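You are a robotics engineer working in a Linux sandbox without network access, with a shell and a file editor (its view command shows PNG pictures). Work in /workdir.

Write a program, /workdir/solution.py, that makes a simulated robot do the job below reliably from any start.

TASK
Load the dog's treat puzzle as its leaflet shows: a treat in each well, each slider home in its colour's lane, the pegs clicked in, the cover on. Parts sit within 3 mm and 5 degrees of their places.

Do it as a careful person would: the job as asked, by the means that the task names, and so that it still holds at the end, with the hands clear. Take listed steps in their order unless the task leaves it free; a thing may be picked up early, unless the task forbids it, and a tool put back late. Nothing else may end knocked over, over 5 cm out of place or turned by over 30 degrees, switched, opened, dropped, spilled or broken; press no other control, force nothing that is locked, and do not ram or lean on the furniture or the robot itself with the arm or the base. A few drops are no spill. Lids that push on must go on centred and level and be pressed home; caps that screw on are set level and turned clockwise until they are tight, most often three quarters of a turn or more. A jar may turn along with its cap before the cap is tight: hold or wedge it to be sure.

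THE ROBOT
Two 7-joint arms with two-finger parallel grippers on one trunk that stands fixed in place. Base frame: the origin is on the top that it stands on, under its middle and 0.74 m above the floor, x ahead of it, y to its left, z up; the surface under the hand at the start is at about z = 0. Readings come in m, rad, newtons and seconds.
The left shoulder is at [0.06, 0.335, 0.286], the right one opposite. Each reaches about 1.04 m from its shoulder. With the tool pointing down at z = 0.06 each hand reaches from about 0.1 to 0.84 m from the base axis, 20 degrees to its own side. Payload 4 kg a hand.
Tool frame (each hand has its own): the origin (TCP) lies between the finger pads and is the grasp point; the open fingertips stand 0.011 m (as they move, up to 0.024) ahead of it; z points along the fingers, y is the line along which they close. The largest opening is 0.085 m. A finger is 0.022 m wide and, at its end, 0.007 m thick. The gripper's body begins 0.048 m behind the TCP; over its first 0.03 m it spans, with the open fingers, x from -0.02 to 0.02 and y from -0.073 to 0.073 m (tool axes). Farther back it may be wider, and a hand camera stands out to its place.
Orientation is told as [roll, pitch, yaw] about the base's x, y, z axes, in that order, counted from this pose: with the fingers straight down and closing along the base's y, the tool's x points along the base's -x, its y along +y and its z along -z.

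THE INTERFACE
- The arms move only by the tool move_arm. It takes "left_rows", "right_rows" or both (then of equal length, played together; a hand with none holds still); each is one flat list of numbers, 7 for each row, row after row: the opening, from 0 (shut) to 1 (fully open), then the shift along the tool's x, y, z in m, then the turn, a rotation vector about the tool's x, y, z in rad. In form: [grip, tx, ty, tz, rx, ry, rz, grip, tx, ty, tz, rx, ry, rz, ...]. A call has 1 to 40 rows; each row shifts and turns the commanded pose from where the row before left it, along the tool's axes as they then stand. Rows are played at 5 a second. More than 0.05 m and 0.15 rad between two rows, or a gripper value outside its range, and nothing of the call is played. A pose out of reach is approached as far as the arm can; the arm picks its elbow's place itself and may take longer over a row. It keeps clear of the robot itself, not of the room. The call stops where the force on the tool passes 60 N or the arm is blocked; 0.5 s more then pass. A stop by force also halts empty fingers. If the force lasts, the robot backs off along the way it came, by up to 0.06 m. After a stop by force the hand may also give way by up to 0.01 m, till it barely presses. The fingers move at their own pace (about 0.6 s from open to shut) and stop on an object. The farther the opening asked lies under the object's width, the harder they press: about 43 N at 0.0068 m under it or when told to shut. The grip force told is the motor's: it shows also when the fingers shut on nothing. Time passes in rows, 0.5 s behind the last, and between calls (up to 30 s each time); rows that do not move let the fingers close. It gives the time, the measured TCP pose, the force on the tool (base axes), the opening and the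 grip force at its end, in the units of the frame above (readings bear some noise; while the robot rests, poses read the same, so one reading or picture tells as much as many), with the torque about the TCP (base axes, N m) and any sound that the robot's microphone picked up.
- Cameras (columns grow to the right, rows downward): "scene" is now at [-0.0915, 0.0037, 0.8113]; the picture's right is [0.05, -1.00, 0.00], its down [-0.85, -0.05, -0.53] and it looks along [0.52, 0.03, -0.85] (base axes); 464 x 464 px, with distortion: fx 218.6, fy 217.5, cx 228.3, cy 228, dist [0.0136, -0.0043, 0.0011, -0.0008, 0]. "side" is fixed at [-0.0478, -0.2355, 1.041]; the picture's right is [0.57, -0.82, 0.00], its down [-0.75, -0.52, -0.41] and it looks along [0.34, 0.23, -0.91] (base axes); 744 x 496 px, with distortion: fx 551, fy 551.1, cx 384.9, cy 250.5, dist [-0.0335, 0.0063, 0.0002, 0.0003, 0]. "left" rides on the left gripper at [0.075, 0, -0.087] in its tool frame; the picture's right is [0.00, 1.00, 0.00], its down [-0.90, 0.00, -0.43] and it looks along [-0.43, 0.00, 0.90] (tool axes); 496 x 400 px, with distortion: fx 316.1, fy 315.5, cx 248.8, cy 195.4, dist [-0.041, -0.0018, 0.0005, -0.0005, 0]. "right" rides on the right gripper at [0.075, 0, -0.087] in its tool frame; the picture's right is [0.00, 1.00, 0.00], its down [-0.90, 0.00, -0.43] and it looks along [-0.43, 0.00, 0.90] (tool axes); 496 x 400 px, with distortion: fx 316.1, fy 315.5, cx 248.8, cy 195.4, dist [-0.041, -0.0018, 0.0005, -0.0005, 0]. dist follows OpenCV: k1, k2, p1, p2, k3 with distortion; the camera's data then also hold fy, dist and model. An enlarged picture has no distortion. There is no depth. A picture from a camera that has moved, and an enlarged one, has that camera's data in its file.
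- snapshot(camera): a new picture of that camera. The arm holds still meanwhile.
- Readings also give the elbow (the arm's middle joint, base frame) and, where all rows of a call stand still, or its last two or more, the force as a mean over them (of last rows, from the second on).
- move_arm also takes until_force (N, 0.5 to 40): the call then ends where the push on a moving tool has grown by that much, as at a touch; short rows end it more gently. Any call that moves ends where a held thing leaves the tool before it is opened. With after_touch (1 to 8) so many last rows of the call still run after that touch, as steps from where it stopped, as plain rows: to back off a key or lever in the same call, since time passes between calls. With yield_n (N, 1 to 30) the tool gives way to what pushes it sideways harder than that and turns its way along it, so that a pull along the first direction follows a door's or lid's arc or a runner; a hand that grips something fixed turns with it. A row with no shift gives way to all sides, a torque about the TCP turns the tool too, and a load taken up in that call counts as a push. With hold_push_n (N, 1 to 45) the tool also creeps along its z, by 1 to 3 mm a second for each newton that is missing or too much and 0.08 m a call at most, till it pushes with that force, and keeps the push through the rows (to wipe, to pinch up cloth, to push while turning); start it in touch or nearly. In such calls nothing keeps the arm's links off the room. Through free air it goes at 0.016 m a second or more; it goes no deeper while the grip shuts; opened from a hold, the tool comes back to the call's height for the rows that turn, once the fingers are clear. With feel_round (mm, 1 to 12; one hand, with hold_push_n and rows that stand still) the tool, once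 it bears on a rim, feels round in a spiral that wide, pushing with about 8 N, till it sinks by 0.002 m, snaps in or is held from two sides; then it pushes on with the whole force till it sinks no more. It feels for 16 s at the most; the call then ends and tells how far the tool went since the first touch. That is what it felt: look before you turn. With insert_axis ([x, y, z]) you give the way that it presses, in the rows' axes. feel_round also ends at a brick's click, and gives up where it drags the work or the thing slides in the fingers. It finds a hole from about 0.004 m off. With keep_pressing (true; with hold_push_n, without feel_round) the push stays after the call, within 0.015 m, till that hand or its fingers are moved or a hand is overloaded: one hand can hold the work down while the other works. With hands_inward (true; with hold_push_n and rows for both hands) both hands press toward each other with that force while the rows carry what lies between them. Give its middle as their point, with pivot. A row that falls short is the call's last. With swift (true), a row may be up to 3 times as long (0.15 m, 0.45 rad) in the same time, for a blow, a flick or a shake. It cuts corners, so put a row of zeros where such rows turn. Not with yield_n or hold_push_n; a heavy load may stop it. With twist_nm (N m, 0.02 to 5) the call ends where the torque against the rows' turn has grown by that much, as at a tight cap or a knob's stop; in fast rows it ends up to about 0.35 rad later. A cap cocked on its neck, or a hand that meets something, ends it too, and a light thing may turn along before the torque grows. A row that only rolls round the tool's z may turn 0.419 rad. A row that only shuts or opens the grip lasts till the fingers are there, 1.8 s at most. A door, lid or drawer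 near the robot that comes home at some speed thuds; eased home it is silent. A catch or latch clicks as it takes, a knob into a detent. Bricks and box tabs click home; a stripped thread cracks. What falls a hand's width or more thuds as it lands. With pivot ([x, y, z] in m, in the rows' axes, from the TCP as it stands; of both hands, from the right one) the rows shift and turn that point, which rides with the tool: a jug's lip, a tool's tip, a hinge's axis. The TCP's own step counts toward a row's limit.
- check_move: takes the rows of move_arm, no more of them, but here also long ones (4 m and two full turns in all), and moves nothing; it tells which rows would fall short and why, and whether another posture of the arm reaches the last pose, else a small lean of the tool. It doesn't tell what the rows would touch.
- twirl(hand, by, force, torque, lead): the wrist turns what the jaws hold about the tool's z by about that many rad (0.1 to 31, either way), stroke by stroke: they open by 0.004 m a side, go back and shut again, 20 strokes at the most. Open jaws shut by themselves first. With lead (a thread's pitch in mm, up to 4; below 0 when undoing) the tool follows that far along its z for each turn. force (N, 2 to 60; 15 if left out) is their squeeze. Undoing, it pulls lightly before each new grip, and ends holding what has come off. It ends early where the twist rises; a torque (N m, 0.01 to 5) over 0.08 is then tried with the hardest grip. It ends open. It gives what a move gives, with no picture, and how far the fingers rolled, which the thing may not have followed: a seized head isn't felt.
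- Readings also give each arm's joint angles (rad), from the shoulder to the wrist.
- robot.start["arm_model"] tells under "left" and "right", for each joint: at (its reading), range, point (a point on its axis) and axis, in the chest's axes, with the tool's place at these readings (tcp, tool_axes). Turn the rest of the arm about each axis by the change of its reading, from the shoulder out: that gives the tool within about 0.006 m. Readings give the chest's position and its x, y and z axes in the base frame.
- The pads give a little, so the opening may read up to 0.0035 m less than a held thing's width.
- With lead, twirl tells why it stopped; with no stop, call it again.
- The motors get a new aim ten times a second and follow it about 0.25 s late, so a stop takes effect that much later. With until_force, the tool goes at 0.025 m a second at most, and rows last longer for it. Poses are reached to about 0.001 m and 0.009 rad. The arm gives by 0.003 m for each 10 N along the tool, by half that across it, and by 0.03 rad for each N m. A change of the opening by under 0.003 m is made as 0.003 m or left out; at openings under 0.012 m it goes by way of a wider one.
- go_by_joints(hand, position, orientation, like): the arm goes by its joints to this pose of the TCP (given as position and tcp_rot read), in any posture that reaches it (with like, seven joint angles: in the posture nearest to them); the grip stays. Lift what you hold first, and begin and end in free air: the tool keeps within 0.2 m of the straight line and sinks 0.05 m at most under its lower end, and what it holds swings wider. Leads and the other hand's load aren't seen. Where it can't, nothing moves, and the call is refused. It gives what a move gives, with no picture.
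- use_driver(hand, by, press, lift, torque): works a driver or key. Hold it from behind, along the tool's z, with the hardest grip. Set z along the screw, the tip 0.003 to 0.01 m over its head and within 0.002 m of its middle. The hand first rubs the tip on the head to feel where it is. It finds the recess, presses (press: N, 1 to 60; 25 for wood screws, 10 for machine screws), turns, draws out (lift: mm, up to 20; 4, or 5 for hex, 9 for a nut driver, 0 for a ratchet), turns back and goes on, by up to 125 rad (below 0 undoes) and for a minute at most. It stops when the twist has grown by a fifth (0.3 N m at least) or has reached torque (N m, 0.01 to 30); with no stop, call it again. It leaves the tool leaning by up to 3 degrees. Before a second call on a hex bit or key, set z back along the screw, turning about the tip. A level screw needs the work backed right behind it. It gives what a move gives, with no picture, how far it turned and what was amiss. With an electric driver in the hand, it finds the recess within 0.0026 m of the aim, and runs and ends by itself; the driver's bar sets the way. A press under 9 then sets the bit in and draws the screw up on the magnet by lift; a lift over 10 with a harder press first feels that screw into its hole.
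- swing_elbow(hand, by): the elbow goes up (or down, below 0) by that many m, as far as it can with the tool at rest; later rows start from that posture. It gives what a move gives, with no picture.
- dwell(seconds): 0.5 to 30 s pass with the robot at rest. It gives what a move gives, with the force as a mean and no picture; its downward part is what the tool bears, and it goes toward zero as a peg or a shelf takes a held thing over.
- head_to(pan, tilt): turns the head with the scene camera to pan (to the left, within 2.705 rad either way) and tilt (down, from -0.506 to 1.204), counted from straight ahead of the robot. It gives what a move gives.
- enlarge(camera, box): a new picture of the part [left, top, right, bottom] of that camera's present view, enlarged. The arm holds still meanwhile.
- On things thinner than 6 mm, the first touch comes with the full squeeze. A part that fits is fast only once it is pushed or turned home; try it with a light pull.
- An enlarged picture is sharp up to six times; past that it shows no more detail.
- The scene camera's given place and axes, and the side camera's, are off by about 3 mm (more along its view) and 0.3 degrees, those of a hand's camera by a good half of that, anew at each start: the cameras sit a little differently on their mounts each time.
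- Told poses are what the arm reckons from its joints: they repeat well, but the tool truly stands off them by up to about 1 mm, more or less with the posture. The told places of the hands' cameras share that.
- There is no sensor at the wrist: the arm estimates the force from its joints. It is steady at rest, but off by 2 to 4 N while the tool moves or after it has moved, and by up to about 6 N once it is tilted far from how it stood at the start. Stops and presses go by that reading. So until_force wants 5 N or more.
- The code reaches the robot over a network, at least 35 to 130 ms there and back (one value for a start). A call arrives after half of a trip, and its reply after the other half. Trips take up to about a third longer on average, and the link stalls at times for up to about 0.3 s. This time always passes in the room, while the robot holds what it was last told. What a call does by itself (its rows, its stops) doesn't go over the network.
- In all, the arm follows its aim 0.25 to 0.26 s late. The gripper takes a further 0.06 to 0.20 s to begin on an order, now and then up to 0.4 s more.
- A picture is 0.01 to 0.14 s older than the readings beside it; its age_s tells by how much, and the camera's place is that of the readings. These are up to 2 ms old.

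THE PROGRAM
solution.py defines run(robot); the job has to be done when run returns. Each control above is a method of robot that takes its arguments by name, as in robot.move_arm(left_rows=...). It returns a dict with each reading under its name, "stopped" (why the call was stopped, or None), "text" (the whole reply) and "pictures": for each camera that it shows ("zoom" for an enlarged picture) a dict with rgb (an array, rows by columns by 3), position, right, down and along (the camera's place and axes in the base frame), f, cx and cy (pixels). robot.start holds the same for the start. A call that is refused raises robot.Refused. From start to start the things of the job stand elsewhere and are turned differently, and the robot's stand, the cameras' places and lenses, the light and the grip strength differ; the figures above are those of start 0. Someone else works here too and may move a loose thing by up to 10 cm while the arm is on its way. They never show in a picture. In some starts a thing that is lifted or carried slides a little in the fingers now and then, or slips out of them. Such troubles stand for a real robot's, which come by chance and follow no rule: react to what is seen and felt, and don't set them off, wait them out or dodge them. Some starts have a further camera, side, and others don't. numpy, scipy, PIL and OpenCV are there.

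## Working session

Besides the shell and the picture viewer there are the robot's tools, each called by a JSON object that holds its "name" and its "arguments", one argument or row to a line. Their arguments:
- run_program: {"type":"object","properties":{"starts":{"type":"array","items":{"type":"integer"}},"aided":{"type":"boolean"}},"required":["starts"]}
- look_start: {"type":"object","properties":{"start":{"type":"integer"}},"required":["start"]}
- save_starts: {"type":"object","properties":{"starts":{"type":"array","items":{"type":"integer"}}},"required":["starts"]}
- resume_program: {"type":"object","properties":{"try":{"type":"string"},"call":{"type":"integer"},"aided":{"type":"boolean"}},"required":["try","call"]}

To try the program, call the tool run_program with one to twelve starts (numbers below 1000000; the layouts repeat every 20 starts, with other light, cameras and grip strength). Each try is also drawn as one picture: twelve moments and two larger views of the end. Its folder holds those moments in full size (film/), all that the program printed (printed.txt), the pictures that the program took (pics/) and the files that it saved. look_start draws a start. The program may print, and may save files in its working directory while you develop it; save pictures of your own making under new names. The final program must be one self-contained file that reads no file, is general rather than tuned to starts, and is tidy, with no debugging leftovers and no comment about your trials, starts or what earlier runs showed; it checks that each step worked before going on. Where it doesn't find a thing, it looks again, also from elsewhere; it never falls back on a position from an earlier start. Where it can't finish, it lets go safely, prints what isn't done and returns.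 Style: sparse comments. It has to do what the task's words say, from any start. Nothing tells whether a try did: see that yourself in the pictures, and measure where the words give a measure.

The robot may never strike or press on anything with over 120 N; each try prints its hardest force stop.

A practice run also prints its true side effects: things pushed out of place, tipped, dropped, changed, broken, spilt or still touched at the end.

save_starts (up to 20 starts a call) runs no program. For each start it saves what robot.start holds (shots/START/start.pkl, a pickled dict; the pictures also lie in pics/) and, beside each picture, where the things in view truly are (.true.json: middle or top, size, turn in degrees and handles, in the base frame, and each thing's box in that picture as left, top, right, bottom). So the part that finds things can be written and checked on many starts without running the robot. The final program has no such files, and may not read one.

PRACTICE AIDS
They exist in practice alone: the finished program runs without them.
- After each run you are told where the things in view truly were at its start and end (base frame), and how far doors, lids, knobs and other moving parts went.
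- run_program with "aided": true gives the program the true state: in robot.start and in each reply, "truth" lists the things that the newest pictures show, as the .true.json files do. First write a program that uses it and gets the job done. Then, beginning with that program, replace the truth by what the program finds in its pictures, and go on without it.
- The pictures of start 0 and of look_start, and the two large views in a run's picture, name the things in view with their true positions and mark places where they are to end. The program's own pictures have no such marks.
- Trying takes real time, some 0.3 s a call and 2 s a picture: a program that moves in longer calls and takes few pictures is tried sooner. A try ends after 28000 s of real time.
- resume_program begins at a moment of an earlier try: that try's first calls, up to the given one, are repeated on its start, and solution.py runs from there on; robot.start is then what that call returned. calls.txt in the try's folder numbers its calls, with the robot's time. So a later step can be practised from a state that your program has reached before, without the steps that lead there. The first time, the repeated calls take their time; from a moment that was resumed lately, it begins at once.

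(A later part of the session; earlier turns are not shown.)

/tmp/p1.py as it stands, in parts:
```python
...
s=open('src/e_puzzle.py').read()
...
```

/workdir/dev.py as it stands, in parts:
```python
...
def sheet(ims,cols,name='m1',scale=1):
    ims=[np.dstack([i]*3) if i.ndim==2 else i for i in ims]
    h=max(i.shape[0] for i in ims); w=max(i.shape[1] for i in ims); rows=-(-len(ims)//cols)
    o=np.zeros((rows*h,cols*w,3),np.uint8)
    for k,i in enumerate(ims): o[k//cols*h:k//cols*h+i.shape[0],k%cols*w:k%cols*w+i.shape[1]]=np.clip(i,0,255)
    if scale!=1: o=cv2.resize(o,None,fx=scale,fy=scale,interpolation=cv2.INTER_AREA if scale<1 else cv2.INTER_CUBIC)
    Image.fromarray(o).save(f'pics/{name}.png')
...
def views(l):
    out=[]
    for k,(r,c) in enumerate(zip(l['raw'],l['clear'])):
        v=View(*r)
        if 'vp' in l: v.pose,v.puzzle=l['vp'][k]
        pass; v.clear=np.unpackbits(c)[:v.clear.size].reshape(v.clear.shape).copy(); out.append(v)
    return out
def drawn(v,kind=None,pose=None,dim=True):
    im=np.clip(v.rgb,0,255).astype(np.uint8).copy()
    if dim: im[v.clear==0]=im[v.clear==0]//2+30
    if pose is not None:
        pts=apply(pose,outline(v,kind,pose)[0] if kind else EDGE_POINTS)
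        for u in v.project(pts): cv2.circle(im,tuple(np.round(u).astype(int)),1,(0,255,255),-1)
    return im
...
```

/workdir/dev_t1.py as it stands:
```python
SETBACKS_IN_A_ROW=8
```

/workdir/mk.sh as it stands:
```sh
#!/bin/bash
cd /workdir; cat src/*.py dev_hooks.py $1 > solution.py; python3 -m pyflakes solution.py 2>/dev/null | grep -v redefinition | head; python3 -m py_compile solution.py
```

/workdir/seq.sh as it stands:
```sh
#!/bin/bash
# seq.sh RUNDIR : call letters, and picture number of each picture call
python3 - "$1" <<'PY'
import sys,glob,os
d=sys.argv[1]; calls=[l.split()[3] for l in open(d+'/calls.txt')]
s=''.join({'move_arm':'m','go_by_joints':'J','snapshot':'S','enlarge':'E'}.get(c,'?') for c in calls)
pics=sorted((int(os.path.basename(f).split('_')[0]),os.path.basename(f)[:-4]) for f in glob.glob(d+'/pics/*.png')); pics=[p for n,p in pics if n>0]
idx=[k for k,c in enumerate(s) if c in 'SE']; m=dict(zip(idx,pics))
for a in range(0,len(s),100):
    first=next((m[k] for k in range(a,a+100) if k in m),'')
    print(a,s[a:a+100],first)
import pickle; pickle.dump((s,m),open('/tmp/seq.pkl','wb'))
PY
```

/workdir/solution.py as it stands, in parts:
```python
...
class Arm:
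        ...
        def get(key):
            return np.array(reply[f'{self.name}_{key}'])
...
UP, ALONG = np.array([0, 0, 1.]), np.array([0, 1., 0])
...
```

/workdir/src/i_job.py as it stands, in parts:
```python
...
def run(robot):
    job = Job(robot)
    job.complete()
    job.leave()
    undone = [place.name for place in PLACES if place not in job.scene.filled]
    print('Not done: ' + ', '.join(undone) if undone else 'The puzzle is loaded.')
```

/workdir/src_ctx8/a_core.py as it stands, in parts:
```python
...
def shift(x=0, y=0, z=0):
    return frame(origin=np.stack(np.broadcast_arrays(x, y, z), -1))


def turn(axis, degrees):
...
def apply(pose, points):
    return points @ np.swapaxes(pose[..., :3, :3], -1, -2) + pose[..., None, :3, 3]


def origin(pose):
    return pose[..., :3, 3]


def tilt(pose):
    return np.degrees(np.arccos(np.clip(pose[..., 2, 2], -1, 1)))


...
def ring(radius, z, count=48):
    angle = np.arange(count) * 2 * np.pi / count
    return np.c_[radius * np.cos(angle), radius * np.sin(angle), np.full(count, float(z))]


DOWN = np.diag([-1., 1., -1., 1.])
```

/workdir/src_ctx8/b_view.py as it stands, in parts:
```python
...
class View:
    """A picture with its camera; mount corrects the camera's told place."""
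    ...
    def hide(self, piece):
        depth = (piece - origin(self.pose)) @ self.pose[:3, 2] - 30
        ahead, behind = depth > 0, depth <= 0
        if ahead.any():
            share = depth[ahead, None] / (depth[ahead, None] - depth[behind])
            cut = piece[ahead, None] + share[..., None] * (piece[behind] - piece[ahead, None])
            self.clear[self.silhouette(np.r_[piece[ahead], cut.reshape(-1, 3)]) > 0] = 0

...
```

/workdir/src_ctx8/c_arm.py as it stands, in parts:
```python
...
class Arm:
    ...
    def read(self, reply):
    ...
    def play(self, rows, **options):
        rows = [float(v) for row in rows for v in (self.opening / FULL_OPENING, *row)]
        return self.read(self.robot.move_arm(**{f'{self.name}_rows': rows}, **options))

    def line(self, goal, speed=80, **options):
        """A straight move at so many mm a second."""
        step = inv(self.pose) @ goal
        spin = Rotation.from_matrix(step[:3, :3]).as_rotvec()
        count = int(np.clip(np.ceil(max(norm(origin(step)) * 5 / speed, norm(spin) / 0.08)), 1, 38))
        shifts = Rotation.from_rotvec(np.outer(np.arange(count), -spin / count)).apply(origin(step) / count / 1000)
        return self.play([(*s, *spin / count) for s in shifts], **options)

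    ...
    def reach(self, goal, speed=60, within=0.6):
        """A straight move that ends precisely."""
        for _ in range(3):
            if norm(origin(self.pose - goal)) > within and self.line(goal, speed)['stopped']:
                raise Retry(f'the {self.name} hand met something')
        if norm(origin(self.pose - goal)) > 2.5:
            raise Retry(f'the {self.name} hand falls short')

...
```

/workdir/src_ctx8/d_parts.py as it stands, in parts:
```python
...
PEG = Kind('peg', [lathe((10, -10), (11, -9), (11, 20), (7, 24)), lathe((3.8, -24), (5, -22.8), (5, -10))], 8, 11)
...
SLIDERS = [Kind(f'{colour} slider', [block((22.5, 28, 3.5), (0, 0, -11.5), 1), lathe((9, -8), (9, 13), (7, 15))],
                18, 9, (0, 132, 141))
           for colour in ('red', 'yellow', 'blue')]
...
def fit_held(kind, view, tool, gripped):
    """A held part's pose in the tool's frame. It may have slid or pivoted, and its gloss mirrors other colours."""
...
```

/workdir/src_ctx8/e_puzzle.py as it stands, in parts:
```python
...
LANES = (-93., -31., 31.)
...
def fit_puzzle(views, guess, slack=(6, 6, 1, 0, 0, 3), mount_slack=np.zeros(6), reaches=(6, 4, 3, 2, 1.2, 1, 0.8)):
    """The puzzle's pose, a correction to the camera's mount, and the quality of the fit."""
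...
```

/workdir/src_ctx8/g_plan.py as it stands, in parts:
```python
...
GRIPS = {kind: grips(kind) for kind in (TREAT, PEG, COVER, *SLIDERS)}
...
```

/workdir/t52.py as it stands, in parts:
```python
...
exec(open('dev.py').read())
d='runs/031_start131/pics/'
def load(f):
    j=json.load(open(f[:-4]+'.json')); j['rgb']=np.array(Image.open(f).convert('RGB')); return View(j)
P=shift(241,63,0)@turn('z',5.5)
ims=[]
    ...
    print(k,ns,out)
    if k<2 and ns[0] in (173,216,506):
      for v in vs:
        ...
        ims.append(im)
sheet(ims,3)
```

View /workdir/pics/m1.png

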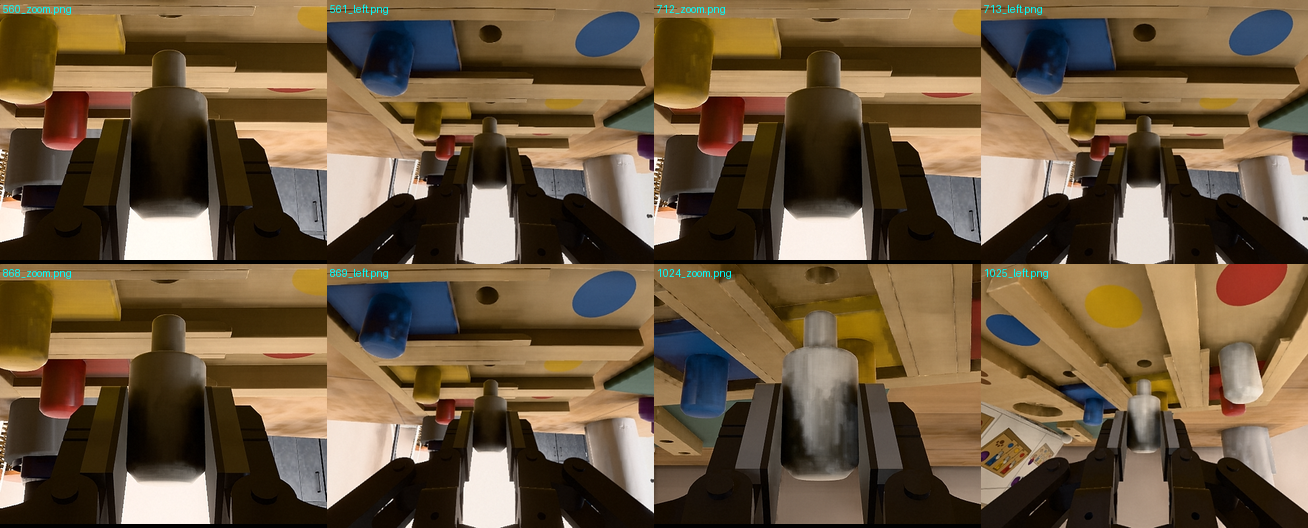

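```bash
cd /workdir && cat > t53.py <<'EOF'
import sys,json,glob,subprocess
exec(open('dev.py').read())
d=sys.argv[1]; P0=shift(*map(float,sys.argv[2:4]),0)@turn('z',float(sys.argv[4]))
subprocess.run(['./seq.sh',d],stdout=subprocess.DEVNULL); s,m=pickle.load(open('/tmp/seq.pkl','rb'))
def pic(n):
    j=json.load(open(f'{d}/pics/{n}.json')); j['rgb']=np.array(Image.open(f'{d}/pics/{n}.png').convert('RGB')); return j
st=pickle.load(open('shots/0/start.pkl','rb')); A=Arm(types.SimpleNamespace(start=st),'left')
j0=pic('000_left')
cal=[m[k] for k in sorted(m) if s[k]=='S'][5:9]; print(cal)
CAM=A.camera.pose
def V(n,mount=np.eye(4),w=21):
    j=pic(n); v=View(j); tool=v.told@inv(CAM); return View(j,mount,tool,w),tool
pose,mount,q=fit_puzzle([V(n,w=85)[0] for n in cal],P0,(6,6,.1,0,0,3),np.array([2,2,3,.2,.2,.2])); print(origin(pose),origin(mount),q)
grip=min((g for g in GRIPS[PEG] if g.final),key=lambda g:g.cost)
ims=[]; cur=pose
for a,b in eval(sys.argv[5]):
  for k in range(a,b):
    if s[k]!='S': continue
    z,tool=V(m[k-1],mount); v,_=V(m[k],mount)
    best=max((fit_held(PEG,z,tool,inv(g.tool))+(g,) for g in GRIPS[PEG] if g.final and abs(tilt(tool@inv(g.tool)))<14 and 0) ,key=lambda t:t[1],default=None)
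    g=min((g for g in GRIPS[PEG] if g.final),key=lambda g:tilt(tool@inv(g.tool))); h,hq=fit_held(PEG,z,tool,inv(g.tool))
    for piece in PEG.pieces: v.hide(apply(tool@h,1.05*piece))
    for kind,x in zip(SLIDERS,LANES):
        for piece in kind.pieces: v.hide(apply(cur@shift(x,44,41),piece))
    fits=[fit_puzzle([v],cur@shift(*t),(4,4,.3,0,0,2),reaches=(4,3,2,1.2,.8)) for t in np.r_[np.zeros((1,3)),ring(3,0,4)]]
    p,_,q=max(fits,key=lambda f:f[2])
    tip=apply(tool@h,np.array([[0,0,-24.]]))
    print(k+1,m[k],'fit-cal',origin(inv(pose)@p).round(1),round(q,2),'cam',origin(inv(pose)@v.pose).round(0),'tip in fit',(apply(inv(p),tip)[0]-[-31,.5,0]).round(1),'tilt',round(tilt(tool@h),1),'lean',round(tilt(tool@DOWN)),'slide',origin(h-inv(g.tool)).round(1),round(hq,2))
    if k<a+12 and len(ims)<6: ims+=[drawn(v,None,p),drawn(z,PEG,tool@h)]
sheet(ims,3,scale=.85)
EOF
OMP_NUM_THREADS=1 python3 t53.py runs/032_start145 309 -4 15 "[(505,590),(955,962)]"
sed -e "s#031_start131#032_start151#; s#^for k,ns in .*#for k,ns in ((3,(426,429)),(3,(440,443))):#; s#P=shift(241,63,0)@turn('z',5.5)#P=shift(241,62,0)@turn('z',6)#; s#if k<2 and ns\[0\] in (173,216,506)#if ns[0]==440#; s#sheet(ims,3)#sheet(ims,2,'m2')#" t52.py > t54.py; OMP_NUM_THREADS=1 python3 t54.py
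```

```text
['024_left', '027_left', '030_left', '033_left']
[310.06  -3.3   -0.  ] [ 1.03  0.45 -1.3 ] 0.790019738350078
507 558_left fit-cal [-0.3 -0.4 -0.1] 0.69 cam [100.  -1. 124.] tip in fit [-2.   0.1 60.4] tilt 0.8 lean 42 slide [-2.  -1.   3.1] 0.64
510 561_left fit-cal [ 0.2 -0.2 -0. ] 0.64 cam [105.   0. 103.] tip in fit [ 0.7  0.6 41.8] tilt 0.4 lean 43 slide [-2.  -1.2  3.1] 0.7
514 565_left fit-cal [ 0.  -0.3 -0. ] 0.65 cam [104.  -1. 104.] tip in fit [ 0.7  0.4 41.8] tilt 0.1 lean 42 slide [-2.  -1.2  3.1] 0.7
518 569_left fit-cal [ 0.1 -0.2 -0. ] 0.64 cam [104.  -0. 104.] tip in fit [ 0.9  0.  41.3] tilt 0.6 lean 42 slide [-2.1 -1.1  3. ] 0.7
525 577_left fit-cal [-0.  -0.1 -0. ] 0.65 cam [102.  -1. 104.] tip in fit [-0.7 -0.2 40.9] tilt 0.4 lean 42 slide [-2.1 -1.1  3. ] 0.7
530 582_left fit-cal [ 0.  -0.2 -0. ] 0.64 cam [106.  -1. 103.] tip in fit [ 3.  -0.5 41. ] tilt 0.4 lean 42 slide [-2.1 -1.1  2.9] 0.71
536 588_left fit-cal [-0.1 -0.4  0. ] 0.67 cam [101.  -1. 104.] tip in fit [-2.7 -0.1 41.8] tilt 0.2 lean 42 slide [-2.  -1.1  3. ] 0.71
542 594_left fit-cal [ 0.1 -0.3 -0. ] 0.63 cam [107.  -1. 104.] tip in fit [ 3.9 -0.1 41.5] tilt 0.4 lean 42 slide [-2.  -1.1  2.9] 0.73
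549 601_left fit-cal [ 0.2 -0.2 -0.1] 0.63 cam [104.  -1. 103.] tip in fit [ 0.8 -0.6 41.7] tilt 0.4 lean 42 slide [-2.1 -1.   2.8] 0.74
554 606_left fit-cal [ 0.  -0.1 -0. ] 0.64 cam [104.   1. 103.] tip in fit [ 0.6  1.7 41.9] tilt 0.3 lean 43 slide [-2.  -1.   2.9] 0.74
560 612_left fit-cal [ 0.2 -0.2 -0. ] 0.64 cam [103.  -1. 103.] tip in fit [-0.4 -0.5 42. ] tilt 0.2 lean 43 slide [-2.  -1.1  2.9] 0.71
565 617_left fit-cal [-0.2 -0.3 -0.1] 0.64 cam [106.   0. 103.] tip in fit [ 2.4  0.7 41.8] tilt 0.1 lean 43 slide [-2.1 -1.   2.8] 0.75
570 623_left fit-cal [ 0.3 -0.1 -0.1] 0.63 cam [102.   0. 102.] tip in fit [-1.2  0.9 40.8] tilt 0.1 lean 43 slide [-2.  -1.1  2.8] 0.75
577 630_left fit-cal [ 0.1 -0.2 -0.1] 0.64 cam [106.  -2. 103.] tip in fit [ 2.3 -1.1 41.7] tilt 0.0 lean 43 slide [-2.  -1.   2.8] 0.74
583 636_left fit-cal [ 0.2 -0.3 -0. ] 0.65 cam [100.  -1. 103.] tip in fit [-3.6 -0.3 41.7] tilt 0.1 lean 43 slide [-2.  -1.1  2.8] 0.73
957 1022_left fit-cal [-0.5  1.  -0.1] 0.72 cam [ -66. -126.  126.] tip in fit [-0.1 -0.8 62.3] tilt 0.3 lean 42 slide [ 0.1 -0.9  1.4] 0.77
960 1025_left fit-cal [-0.7  0.8 -0.1] 0.67 cam [ -67. -125.  103.] tip in fit [ 0.2  0.3 39.6] tilt 0.2 lean 42 slide [ 0.1 -0.9  1.4] 0.82
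3 (426, 429) [([-1.0, 0.0], np.float64(1.28)), ([-1.0, 0.0], np.float64(1.14)), ([-0.5, -0.5], np.float64(1.34))]
3 (440, 443) [([-1.0, 0.0], np.float64(1.2)), ([-1.5, -0.5], np.float64(1.13)), ([0.0, 0.0], np.float64(1.16))]
```

View /workdir/pics/m1.png

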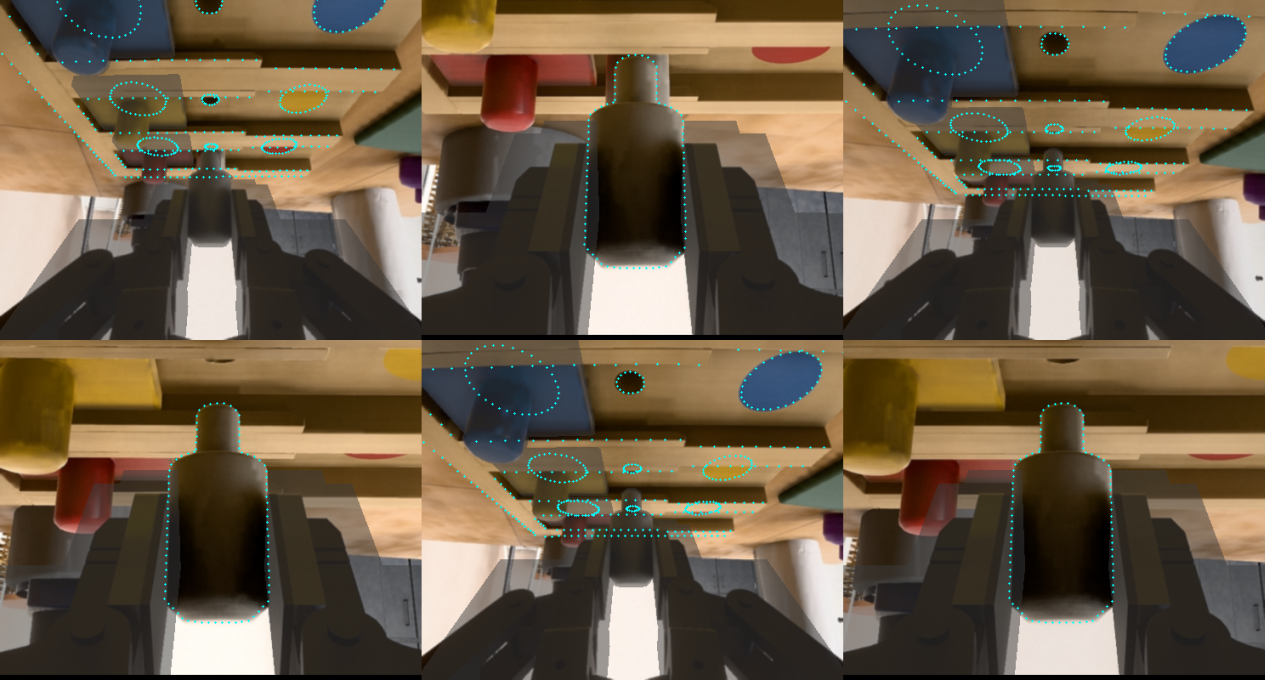

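View /workdir/pics/m2.png

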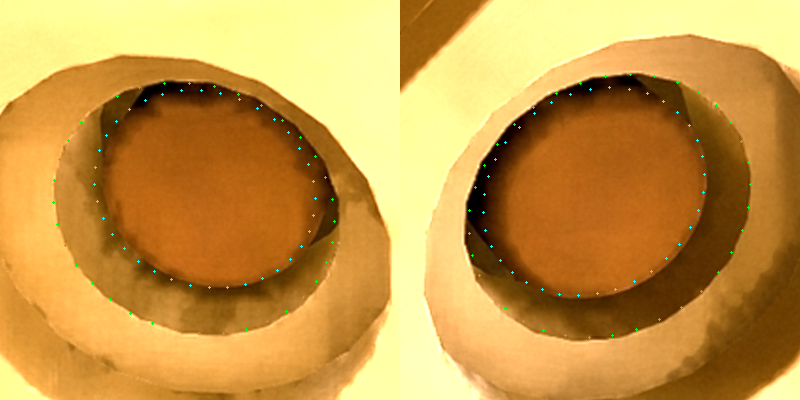

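```bash
cd /workdir; ./mk.sh dev_t1.py; sed -n 506,530p runs/032_start145/calls.txt | tr '\n' ';'; cat t11.py; cat probe.py
```

```text
506 950.6 s enlarge;507 950.9 s snapshot;508 952.2 s move_arm;509 952.3 s enlarge;510 952.5 s snapshot;511 955.6 s move_arm;512 956.8 s move_arm;513 956.9 s enlarge;514 957.2 s snapshot;515 960.2 s move_arm;516 961.4 s move_arm;517 961.5 s enlarge;518 961.8 s snapshot;519 962.7 s move_arm;520 963.5 s move_arm;521 964.3 s move_arm;522 967.4 s move_arm;523 968.6 s move_arm;524 968.7 s enlarge;525 969.0 s snapshot;526 969.9 s move_arm;527 972.9 s move_arm;528 974.1 s move_arm;529 974.2 s enlarge;530 974.5 s snapshot;from dev import *
import sys
NAME={'treat':'dog treat','peg':'peg','cover':'cover'}
def holds(pat):
  for d in sorted(glob.glob(f'runs/{pat}*')):
    if not os.path.exists(d+'/log.pkl'): continue
    L=pickle.load(open(d+'/log.pkl','rb')); n=0
    for l in L:
      if l['tag']=='gripped': n=0
      if l['tag']=='hold' and l['raw'] and l['truth']:
        tool=l['raw'][0][2]; k=l['kind']
        c=[t for t in l['truth'] if NAME.get(k,k) in t['name']]
        c=min(c,key=lambda t:norm(1000*np.array(t['centre'])-origin(tool)),default=None)
        if n==0: first=l['state']['hold'][2]
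        if c: yield d,l,n,tool,first,1000*np.array(c['centre']),c
        n+=1
if __name__=='__main__':
  for d,l,n,tool,first,c,t in holds(sys.argv[1]):
    true=apply(inv(tool),c[None])[0]-origin(first); est=origin(inv(tool)@l['pose'])-origin(first)
    if norm(true[[0,2]])>2.5 or norm(true-est)>2.5: print(d[5:],l['call'],n,l['kind'],'true',true.round(1),'est',est.round(1),'tilt',t['tilt'],round(float(tilt(l['pose']))),'nominal',round(float(tilt(tool@first))),'g',(-tool[2,:3]).round(1),l['line'][-4:])
def run(robot):
    s = robot.start
    for k in s:
        if k.startswith(('left_', 'right_')) or k in ('text',):
            print(k, s[k])
```

{"name": "run_program", "arguments": {
  "starts": [145],
  "aided": true
}}

```text
start 145: the program ran to its end; ended at 1228 s after 685 calls; force stops 0; side effects: none; picture: runs/033_start145/film.png
truly, at the start (base frame, m): treat puzzle middle [0.309, -0.004, 0.019], turned 15.0 degrees; round dog treat middle [0.456, 0.382, 0.018], turned -145.0 degrees; round dog treat middle [0.32, 0.255, 0.018], turned 112.0 degrees; round dog treat middle [0.456, 0.267, 0.018], turned -17.0 degrees; round dog treat middle [0.341, 0.359, 0.018], turned 66.0 degrees; red slider middle [0.311, -0.231, 0.025], turned 158.0 degrees; yellow slider middle [0.208, -0.344, 0.022], turned -32.0 degrees; blue slider middle [0.364, -0.398, 0.022], turned 104.0 degrees; round cover middle [0.208, -0.268, 0.03], turned -74.0 degrees; locking peg middle [0.288, 0.389, 0.021], turned 178.0 degrees; locking peg middle [0.454, 0.317, 0.021], turned -16.0 degrees; locking peg middle [0.281, 0.311, 0.021], turned 179.0 degrees; oil lamp leaflet middle [0.619, -0.25, 0.133], turned -90.0 degrees; treat puzzle leaflet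 middle [0.595, 0.216, 0.133], turned -89.0 degrees; treat board middle [0.357, 0.275, 0.012], turned -91.0 degrees; slider board middle [0.345, -0.275, 0.005], turned -90.0 degrees
truly, at the end (base frame, m): treat puzzle middle [0.309, -0.003, 0.019], turned 15.0 degrees; round dog treat middle [0.267, 0.03, 0.015], turned 97.0 degrees; round dog treat middle [0.208, 0.014, 0.015], turned -57.0 degrees; round dog treat middle [0.39, 0.065, 0.015], turned 4.0 degrees; round dog treat middle [0.327, 0.047, 0.015], turned 100.0 degrees; red slider middle [0.207, 0.015, 0.041], turned -165.0 degrees; yellow slider middle [0.267, 0.032, 0.041], turned -165.0 degrees; blue slider middle [0.327, 0.048, 0.041], turned -165.0 degrees; round cover middle [0.39, 0.064, 0.051], turned -59.0 degrees; locking peg middle [0.219, -0.027, 0.036], turned 7.0 degrees; locking peg middle [0.339, 0.005, 0.036], turned 3.0 degrees; locking peg middle [0.279, -0.011, 0.036], turned 18.0 degrees; slider board middle [0.345, -0.275, 0.005], turned -90.0 degrees; treat board middle [0.357, 0.275, 0.012], turned -91.0 degrees; oil lamp leaflet middle [0.619, -0.25, 0.133], turned -90.0 degrees
The puzzle is loaded.
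```

```bash
cd /workdir && cat > probe2.py <<'EOF'
def run(robot):
    s = robot.start
    for k in s:
        if k.startswith('left_') or k in ('text', 'stopped'):
            print(k, s[k])
    for cam in ('left', 'scene', 'side'):
        try:
            r = robot.snapshot(camera=cam)
            print(cam, [t for t in r.get('truth', []) if 'peg' in t['name']])
        except robot.Refused as e:
            print(cam, e)
    import numpy as np
    for cam in ('scene', 'side'):
        try:
            p = robot.snapshot(camera=cam)['pictures'][cam]
            d = np.array([0.33, 0.0, 0.08]) - p['position']
            u, v = (p['f'] * d @ p[a] / (d @ p['along']) + p[c] for a, c in (('right', 'cx'), ('down', 'cy')))
            h = p['f'] * 0.2
            robot.enlarge(camera=cam, box=[int(u - h), int(v - h), int(u + h), int(v + h)])
        except robot.Refused as e:
            print(cam, e)
EOF
cp probe2.py solution.py
```

```text
(no output)
```

{"name": "resume_program", "arguments": {
  "try": "032_start145",
  "call": 511,
  "aided": true
}}

```text
start 145: the program ran to its end; ended at 956 s after 7 calls; force stops 0; side effects: puzzle peg is still touched; picture: runs/034_start145/film.png
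truly, at the start (base frame, m): treat puzzle middle [0.309, -0.004, 0.019], turned 15.0 degrees; round dog treat middle [0.456, 0.382, 0.018], turned -145.0 degrees; round dog treat middle [0.32, 0.255, 0.018], turned 112.0 degrees; round dog treat middle [0.456, 0.267, 0.018], turned -17.0 degrees; round dog treat middle [0.341, 0.359, 0.018], turned 66.0 degrees; red slider middle [0.311, -0.231, 0.025], turned 158.0 degrees; yellow slider middle [0.208, -0.344, 0.022], turned -32.0 degrees; blue slider middle [0.364, -0.398, 0.022], turned 104.0 degrees; round cover middle [0.208, -0.268, 0.03], turned -74.0 degrees; locking peg middle [0.288, 0.389, 0.021], turned 178.0 degrees; locking peg middle [0.454, 0.317, 0.021], turned -16.0 degrees; locking peg middle [0.281, 0.311, 0.021], turned 179.0 degrees; oil lamp leaflet middle [0.619, -0.25, 0.133], turned -90.0 degrees; treat puzzle leaflet middle [0.595, 0.216, 0.133], turned -89.0 degrees; treat board middle [0.357, 0.275, 0.012], turned -91.0 degrees; slider board middle [0.345, -0.275, 0.005], turned -90.0 degrees
truly, at the end (base frame, m): treat puzzle middle [0.309, -0.004, 0.019], turned 15.0 degrees; round dog treat middle [0.39, 0.063, 0.015], turned -5.0 degrees; red slider middle [0.208, 0.015, 0.041], turned -165.0 degrees; yellow slider middle [0.268, 0.031, 0.041], turned -165.0 degrees; blue slider middle [0.328, 0.047, 0.041], turned -165.0 degrees; round cover middle [0.208, -0.268, 0.03], turned -74.0 degrees; locking peg middle [0.219, -0.028, 0.036], turned 22.0 degrees; locking peg middle [0.454, 0.317, 0.021], turned -16.0 degrees; locking peg middle [0.282, -0.011, 0.05], turned 12.0 degrees; slider board middle [0.345, -0.275, 0.005], turned -90.0 degrees; treat board middle [0.357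, 0.275, 0.012], turned -91.0 degrees; treat puzzle leaflet middle [0.595, 0.216, 0.133], turned -89.0 degrees; oil lamp leaflet middle [0.619, -0.25, 0.133], turned -90.0 degrees
: [0.0, -0.738, -2.876]
left_ft_force: [3.3, -0.3, 1.3]
left_ft_torque: [-0.06, 0.32, 0.12]
left_width: 0.022
left_grip_force: 27.0
left_joint angles: [0.557, 0.897, -0.017, 1.578, -0.538, 1.258, -0.51]
left_elbow: [0.3421, 0.161, 0.5479]
right_position: [0.3298, -0.4703, 0.3295]
right_tcp_rot: [0.004, -0.002, -1.576]
right_ft_force: [0.0, -0.7, 0.5]
right_ft_torque: [-0.05, -0.2, 0.02]
right_width: 0.0304
right_grip_force: 0.1
right_joint angles: [-0.36, -0.014, 0.122, 1.799, 0.002, 1.351, 2.047]
right_elbow: [0.054, -0.3329, 0.7069]
left joints allow a turn about the tool's z of: [5.061, -2.967]
chest position: [0.0001, 0.0001, 0.2857]
chest axes: [[1.0, 0.0, 0.0], [0.0, 1.0, 0.0], [0.0, 0.0, 1.0]]
head pan, tilt: [-0.042, 1.101]
stopped in row 12 (left hand): the force on the tool changed by as much as was asked; the commanded pose now lies on the row's line, as far along as the tool got
left_position [0.2995, -0.0068, 0.0724]
left_tcp_rot [0.0, -0.738, -2.876]
left_ft_force [3.3, -0.3, 1.3]
left_ft_torque [-0.06, 0.32, 0.12]
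left_width 0.022
left_grip_force 27.0
left_joint angles [0.557, 0.897, -0.017, 1.578, -0.538, 1.258, -0.51]
left_elbow [0.3421, 0.161, 0.5479]
left [{'name': 'locking peg', 'centre': [0.219, -0.028, 0.036], 'size': [0.022, 0.022, 0.048], 'yaw': 22.0, 'tilt': 1, 'foot_top_z': [0.012, 0.06]}, {'name': 'locking peg', 'centre': [0.454, 0.317, 0.021], 'size': [0.022, 0.022, 0.048], 'yaw': -16.0, 'tilt': 90, 'foot_top_z': [0.006, 0.036]}, {'name': 'locking peg', 'centre': [0.282, -0.011, 0.05], 'size': [0.022, 0.022, 0.048], 'yaw': 12.0, 'tilt': 1, 'foot_top_z': [0.026, 0.074]}]
scene [{'name': 'locking peg', 'centre': [0.219, -0.028, 0.036], 'size': [0.022, 0.022, 0.048], 'yaw': 22.0, 'tilt': 1, 'foot_top_z': [0.012, 0.06]}, {'name': 'locking peg', 'centre': [0.454, 0.317, 0.021], 'size': [0.022, 0.022, 0.048], 'yaw': -16.0, 'tilt': 90, 'foot_top_z': [0.006, 0.036]}, {'name': 'locking peg', 'centre': [0.282, -0.011, 0.05], 'size': [0.022, 0.022, 0.048], 'yaw': 12.0, 'tilt': 1, 'foot_top_z': [0.026, 0.074]}]
side [{'name': 'locking peg', 'centre': [0.219, -0.028, 0.036], 'size': [0.022, 0.022, 0.048], 'yaw': 22.0, 'tilt': 1, 'foot_top_z': [0.012, 0.06]}, {'name': 'locking peg', 'centre': [0.454, 0.317, 0.021], 'size': [0.022, 0.022, 0.048], 'yaw': -16.0, 'tilt': 90, 'foot_top_z': [0.006, 0.036]}, {'name': 'locking peg', 'centre': [0.282, -0.011, 0.05], 'size': [0.022, 0.022, 0.048], 'yaw': 12.0, 'tilt': 1, 'foot_top_z': [0.026, 0.074]}]
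```

```bash
cd /workdir
cat src/a_core.py src/b_view.py src/c_arm.py > probe3.py; cat >> probe3.py <<'EOF'

def run(robot):
    import types
    st = dict(robot.dwell(seconds=0.5)); st['pictures'] = robot.snapshot(camera='left')['pictures']
    rb = types.SimpleNamespace(start=st, move_arm=robot.move_arm, Refused=robot.Refused)
    arm = Arm(rb, 'left'); arm.opening = 0.
    def show(tag, r=None):
        t = robot.snapshot(camera='left')['truth']
        print(tag, origin(arm.pose).round(1), arm.force, arm.width, [(x['centre'], x['tilt']) for x in t if 'peg' in x['name'] and 0.25 < x['centre'][0] < 0.3], [x['centre'] for x in t if x['name']=='treat puzzle'])
        if r: print('   ', r['stopped'], '|', [l for l in r['text'].split('\n') if not l.startswith(('left', 'right', 'chest', 'head', 'clock'))], r['clock'])
    show('start')
    way = (-np.array([0, 0, 1.]) @ arm.pose[:3, :3]).tolist()
    r = arm.play(np.zeros((5, 6)), hold_push_n=8, feel_round=5, insert_axis=way)
    show('felt', r)
    r = arm.grip(30); show('open', r)
    arm.line(shift(z=35) @ arm.pose, 50); show('up')
EOF
cp probe3.py solution.py
```

```text
(no output)
```

{"name": "resume_program", "arguments": {
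  "try": "032_start145",
  "call": 511,
  "aided": true
}}

```text
start 145: the program ran to its end; ended at 978 s after 9 calls; force stops 0; side effects: none; picture: runs/035_start145/film.png
truly, at the start (base frame, m): treat puzzle middle [0.309, -0.004, 0.019], turned 15.0 degrees; round dog treat middle [0.456, 0.382, 0.018], turned -145.0 degrees; round dog treat middle [0.32, 0.255, 0.018], turned 112.0 degrees; round dog treat middle [0.456, 0.267, 0.018], turned -17.0 degrees; round dog treat middle [0.341, 0.359, 0.018], turned 66.0 degrees; red slider middle [0.311, -0.231, 0.025], turned 158.0 degrees; yellow slider middle [0.208, -0.344, 0.022], turned -32.0 degrees; blue slider middle [0.364, -0.398, 0.022], turned 104.0 degrees; round cover middle [0.208, -0.268, 0.03], turned -74.0 degrees; locking peg middle [0.288, 0.389, 0.021], turned 178.0 degrees; locking peg middle [0.454, 0.317, 0.021], turned -16.0 degrees; locking peg middle [0.281, 0.311, 0.021], turned 179.0 degrees; oil lamp leaflet middle [0.619, -0.25, 0.133], turned -90.0 degrees; treat puzzle leaflet middle [0.595, 0.216, 0.133], turned -89.0 degrees; treat board middle [0.357, 0.275, 0.012], turned -91.0 degrees; slider board middle [0.345, -0.275, 0.005], turned -90.0 degrees
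truly, at the end (base frame, m): treat puzzle middle [0.309, -0.004, 0.019], turned 15.0 degrees; round dog treat middle [0.39, 0.063, 0.015], turned -5.0 degrees; red slider middle [0.208, 0.015, 0.041], turned -165.0 degrees; yellow slider middle [0.268, 0.031, 0.041], turned -165.0 degrees; blue slider middle [0.328, 0.047, 0.041], turned -165.0 degrees; round cover middle [0.208, -0.268, 0.03], turned -74.0 degrees; locking peg middle [0.219, -0.027, 0.036], turned 22.0 degrees; locking peg middle [0.454, 0.317, 0.021], turned -16.0 degrees; locking peg middle [0.275, -0.013, 0.042], turned -5.0 degrees; slider board middle [0.345, -0.275, 0.005], turned -90.0 degrees; treat board middle [0.357, 0.275, 0.012], turned -91.0 degrees; treat puzzle leaflet middle [0.595, 0.216, 0.133], turned -89.0 degrees; oil lamp leaflet middle [0.619, -0.25, 0.133], turned -90.0 degrees
start [299.5  -6.9  72.4] [ 3.4 -0.5  1. ] 22.0 [([0.282, -0.011, 0.05], 1)] [[0.309, -0.004, 0.019]]
felt [293.5  -7.2  67.5] [ 2.3 -5.2  5.4] 21.6 [([0.279, -0.011, 0.05], 16)] [[0.309, -0.004, 0.019]]
    None | ['the left tool went since the first touch: [-0.0059, -0.0005, -0.005]'] 974.1
open [293.6  -6.9  67.4] [ 3.4 -1.  -0.1] 30.4 [([0.275, -0.013, 0.042], 58)] [[0.309, -0.004, 0.019]]
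    None | [] 976.0
up [294.6  -4.7  99.1] [ 3.2 -1.  -2.6] 30.4 [([0.275, -0.013, 0.042], 58)] [[0.309, -0.004, 0.019]]
```

```bash
cd /workdir
cat src/a_core.py src/b_view.py src/c_arm.py > probe4.py; cat >> probe4.py <<'EOF'

def run(robot):
    import types
    st = dict(robot.dwell(seconds=0.5)); st['pictures'] = robot.snapshot(camera='left')['pictures']
    rb = types.SimpleNamespace(start=st, move_arm=robot.move_arm, Refused=robot.Refused)
    arm = Arm(rb, 'left'); arm.opening = 0.
    P = turn('z', 15); T0 = arm.pose.copy()
    arm.line(shift(z=15) @ T0, 40)
    out = []
    for ax in (-1, -2, -3, -4, -5):
        row = []
        for ay in (-1.6, -0.8, 0, 0.8, 1.6, 2.4):
            T = shift(*P[:3, :3] @ [ax, ay, 0]) @ T0
            arm.reach(shift(z=15) @ T, 20); top = origin(inv(P) @ (arm.pose - T0))
            arm.line(shift(z=-8) @ T, 10, until_force=9)
            d = origin(inv(P) @ (arm.pose - T0))
            row.append(f'({d[0]:.1f},{d[1]:.1f}){"IN" if d[2] < -4 else "--"}{d[2]:.0f}')
            arm.reach(shift(z=15) @ T, 40, 2)
        t = robot.snapshot(camera='left')['truth']
        print(ax, ' '.join(row), [(x['centre'], x['tilt']) for x in t if 'peg' in x['name'] and 0.25 < x['centre'][0] < 0.3], origin(arm.pose).round(1))
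EOF
cp probe4.py solution.py
```

```text
(no output)
```

{"name": "resume_program", "arguments": {
  "try": "032_start145",
  "call": 511,
  "aided": true
}}

```text
start 145: the program ran to its end; ended at 1123 s after 125 calls; force stops 0; side effects: puzzle peg is still touched; picture: runs/036_start145/film.png
truly, at the start (base frame, m): treat puzzle middle [0.309, -0.004, 0.019], turned 15.0 degrees; round dog treat middle [0.456, 0.382, 0.018], turned -145.0 degrees; round dog treat middle [0.32, 0.255, 0.018], turned 112.0 degrees; round dog treat middle [0.456, 0.267, 0.018], turned -17.0 degrees; round dog treat middle [0.341, 0.359, 0.018], turned 66.0 degrees; red slider middle [0.311, -0.231, 0.025], turned 158.0 degrees; yellow slider middle [0.208, -0.344, 0.022], turned -32.0 degrees; blue slider middle [0.364, -0.398, 0.022], turned 104.0 degrees; round cover middle [0.208, -0.268, 0.03], turned -74.0 degrees; locking peg middle [0.288, 0.389, 0.021], turned 178.0 degrees; locking peg middle [0.454, 0.317, 0.021], turned -16.0 degrees; locking peg middle [0.281, 0.311, 0.021], turned 179.0 degrees; oil lamp leaflet middle [0.619, -0.25, 0.133], turned -90.0 degrees; treat puzzle leaflet middle [0.595, 0.216, 0.133], turned -89.0 degrees; treat board middle [0.357, 0.275, 0.012], turned -91.0 degrees; slider board middle [0.345, -0.275, 0.005], turned -90.0 degrees
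truly, at the end (base frame, m): treat puzzle middle [0.309, -0.003, 0.019], turned 15.0 degrees; round dog treat middle [0.39, 0.064, 0.015], turned -5.0 degrees; red slider middle [0.208, 0.015, 0.041], turned -165.0 degrees; yellow slider middle [0.268, 0.031, 0.041], turned -165.0 degrees; blue slider middle [0.328, 0.048, 0.041], turned -165.0 degrees; round cover middle [0.208, -0.268, 0.03], turned -74.0 degrees; locking peg middle [0.219, -0.027, 0.036], turned 22.0 degrees; locking peg middle [0.454, 0.317, 0.021], turned -16.0 degrees; locking peg middle [0.276, -0.009, 0.064], turned 10.0 degrees; slider board middle [0.345, -0.275, 0.005], turned -90.0 degrees; treat board middle [0.357, 0.275, 0.012], turned -91.0 degrees; treat puzzle leaflet middle [0.595, 0.216, 0.133], turned -89.0 degrees; oil lamp leaflet middle [0.619, -0.25, 0.133], turned -90.0 degrees
-1 (-0.7,-1.4)--0 (-0.9,-0.6)--0 (-0.4,-0.5)--0 (-0.2,0.6)--0 (-1.0,1.8)--0 (-0.7,1.6)---0 [([0.281, -0.008, 0.065], 0)] [297.6  -4.4  87.5]
-2 (-1.4,-2.3)--0 (-1.9,-1.4)--0 (-1.9,-0.7)---0 (-2.0,0.7)---0 (-1.8,0.5)---0 (-1.9,2.4)--0 [([0.28, -0.009, 0.065], 1)] [296.5  -5.1  87.4]
-3 (-3.4,-2.0)---0 (-3.7,-0.9)---1 (-2.2,-0.2)--0 (-3.0,0.9)---0 (-2.2,2.5)---0 (-2.9,2.7)---0 [([0.28, -0.009, 0.066], 2)] [296.5  -5.1  88.1]
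-4 (-3.8,-1.6)---0 (-4.1,-0.6)---1 (-3.5,-0.1)---0 (-4.7,1.0)IN-7 (-4.1,1.0)IN-6 (-3.4,1.5)IN-7 [([0.277, -0.009, 0.064], 0)] [294.1  -4.8  86.5]
-5 (-4.4,-1.9)---0 (-5.0,-0.0)---0 (-4.8,-0.3)---1 (-4.6,1.0)---2 (-4.5,0.9)IN-6 (-4.4,1.2)IN-6 [([0.276, -0.009, 0.064], 1)] [293.1  -5.5  86. ]
```

```bash
cd /workdir && cp sol_v032.py solution.py
cat > t55.py <<'EOF'
from dev import *
import sys
rows=[]
for d in sorted(glob.glob('runs/02[08]_*')+glob.glob('runs/033_*')+glob.glob('runs/019_*')):
    if not os.path.exists(d+'/log.pkl'): continue
    L=pickle.load(open(d+'/log.pkl','rb'))
    for i,l in enumerate(L[:-3]):
        if l['tag']=='hold' and l['kind']=='peg' and l['truth'] and L[i+1]['tag']=='puzzle' and L[i+2]['tag']=='down':
            tool=l['raw'][0][2]; P=L[i+1]['pose']
            hole=min((apply(P,np.array([[x,.5,36]]))[0] for x in LANES),key=lambda h:norm(h-origin(tool)))
            pegs=lambda e:[t for t in e['truth'] if 'peg' in t['name']]
            t=min(pegs(l),key=lambda t:norm(1000*np.array(t['centre'])-origin(l['pose'])))
            later=[q for e in L[i+2:i+60] if e['truth'] for q in pegs(e) if q['centre'][2]<=.037 and q['tilt']<3 and norm(1000*np.array(q['centre'])-hole)<8]
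            if not later: continue
            true=1000*(np.array(t['centre'])-np.mean([q['centre'] for q in later[:6]],0))
            first=next(e for e in L[i::-1] if e['tag']=='hold' and L[L.index(e)-1]['tag']=='gripped') if False else None
            j=i
            while L[j]['tag']!='gripped': j-=1
            rows.append(dict(d=d[5:],call=l['call'],hold=l,puz=L[i+1],true=true,tilt=t['tilt'],down=L[i+2]['line'],gripped=L[j+1]['state']['hold'][2],first=L[j+1]))
pickle.dump(rows,open('/tmp/pegrows.pkl','wb')); print(len(rows))
EOF
OMP_NUM_THREADS=1 python3 t55.py
cat > t56.py <<'EOF'
from dev import *
rows=pickle.load(open('/tmp/pegrows.pkl','rb')); out=[]; seen=set()
for r in rows:
    l,pz=r['hold'],r['puz']; tool=l['raw'][0][2]; key=(r['d'],r['first']['call'])
    if key in seen: continue
    seen.add(key)
    cam=origin(views(l)[0].pose); u=(cam-origin(l['pose']))*[1,1,0]; u/=norm(u); B=np.array([u,np.cross(UP,u)])
    def err(peg,P):
        hole=min((apply(P,np.array([[x,.5,36]]))[0] for x in LANES),key=lambda h:norm(h-origin(peg)))
        return B@(r['true']-(origin(peg)-hole))
    v=views(pz)[0]; P=pz['pose']; es=[err(l['pose'],P)]; zs=[]
    for sz in (1,3):
        p=fit_puzzle([v],P,(4,4,sz,0,0,2),reaches=(2,1.2,.8,.8))[0]; es.append(err(l['pose'],p)); zs.append(p[2,3])
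    es.append(err(tool@r['gripped'],P)); es.append(err(tool@inv(r['first']['raw'][0][2])@r['first']['pose'],P))
    slide=origin(inv(tool)@l['pose']-r['gripped'])
    out.append(np.array(es))
    if abs(es[0][0])>1.5 or abs(es[0][1])>1.3: print(r['d'],r['call'],'camz',round(cam[2]),'err',*[e.round(1) for e in es],'z',np.round(zs,1),'slide',slide.round(1),r['down'][5:10])
out=np.array(out); print(len(out)); print('mean',out.mean(0).round(2).tolist()); print('std',out.std(0).round(2).tolist()); print('mad',np.median(np.abs(out),0).round(2).tolist())
EOF
OMP_NUM_THREADS=1 python3 t56.py
```

```text
110
019_start67 499 camz 103 err [1.5 0.4] [ 0.7 -0.1] [ 0.6 -0.2] [1.9 1.6] [ 1.9 -0.3] z [-0.6 -0.6] slide [ 0.3 -1.3 -0.3] True 
020_start81 609 camz 99 err [-2.5 -0.6] [-2.5 -0.7] [-2.4 -0.7] [-9.4 -1.4] [-9.4 -0.2] z [0.1 0.1] slide [-4.4  0.7  5.5] True 
020_start82 574 camz 100 err [2.4 0.5] [2.4 0.5] [2.4 0.5] [-0.5 -0.8] [-0.4 -0.6] z [-0. -0.] slide [-2.2  1.4  1.8] True 
020_start94 1144 camz 116 err [-2.1  0.2] [-2.   0.2] [-2.   0.3] [-2.6 -0.6] [-2.2 -2. ] z [0.1 0.2] slide [-0.2  0.8  0.7] True 
028_start111 660 camz 105 err [3.  0.1] [2.7 0.2] [2.6 0.2] [0.5 0.6] [0.7 0.8] z [-0.3 -0.4] slide [-0.6 -0.5  3. ] True 
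028_start113 514 camz 102 err [ 2.9 -0.1] [ 2.8 -0.1] [ 2.8 -0.1] [ 0.2 -0.2] [ 0.2 -0.2] z [-0.2 -0.2] slide [-0.2  0.1  3.8] True 
028_start114 1014 camz 105 err [2.1 0.1] [2.3 0.2] [2.3 0.2] [1.4 0.8] [1.7 1.7] z [-0.1 -0.1] slide [ 0.2 -0.7  1.4] True 
033_start145 515 camz 105 err [ 3.1 -0.6] [ 2.9 -0.6] [ 2.9 -0.5] [0.1 0.2] [0.4 0.3] z [-0.4 -0.4] slide [-0.4 -0.8  4.1] True 
033_start145 596 camz 105 err [3.5 0.2] [3.3 0.2] [3.3 0.2] [ 0.4 -0.2] [0.4 0. ] z [-0.4 -0.4] slide [-0.1  0.3  4.5] True 
63
mean [[0.44, 0.04], [0.46, 0.01], [0.48, 0.0], [-0.1, -0.17], [0.24, -0.18]]
std [[1.08, 0.4], [1.02, 0.37], [1.02, 0.36], [1.54, 1.01], [1.51, 1.15]]
mad [[0.57, 0.29], [0.63, 0.25], [0.62, 0.25], [0.7, 0.78], [0.77, 0.52]]
```

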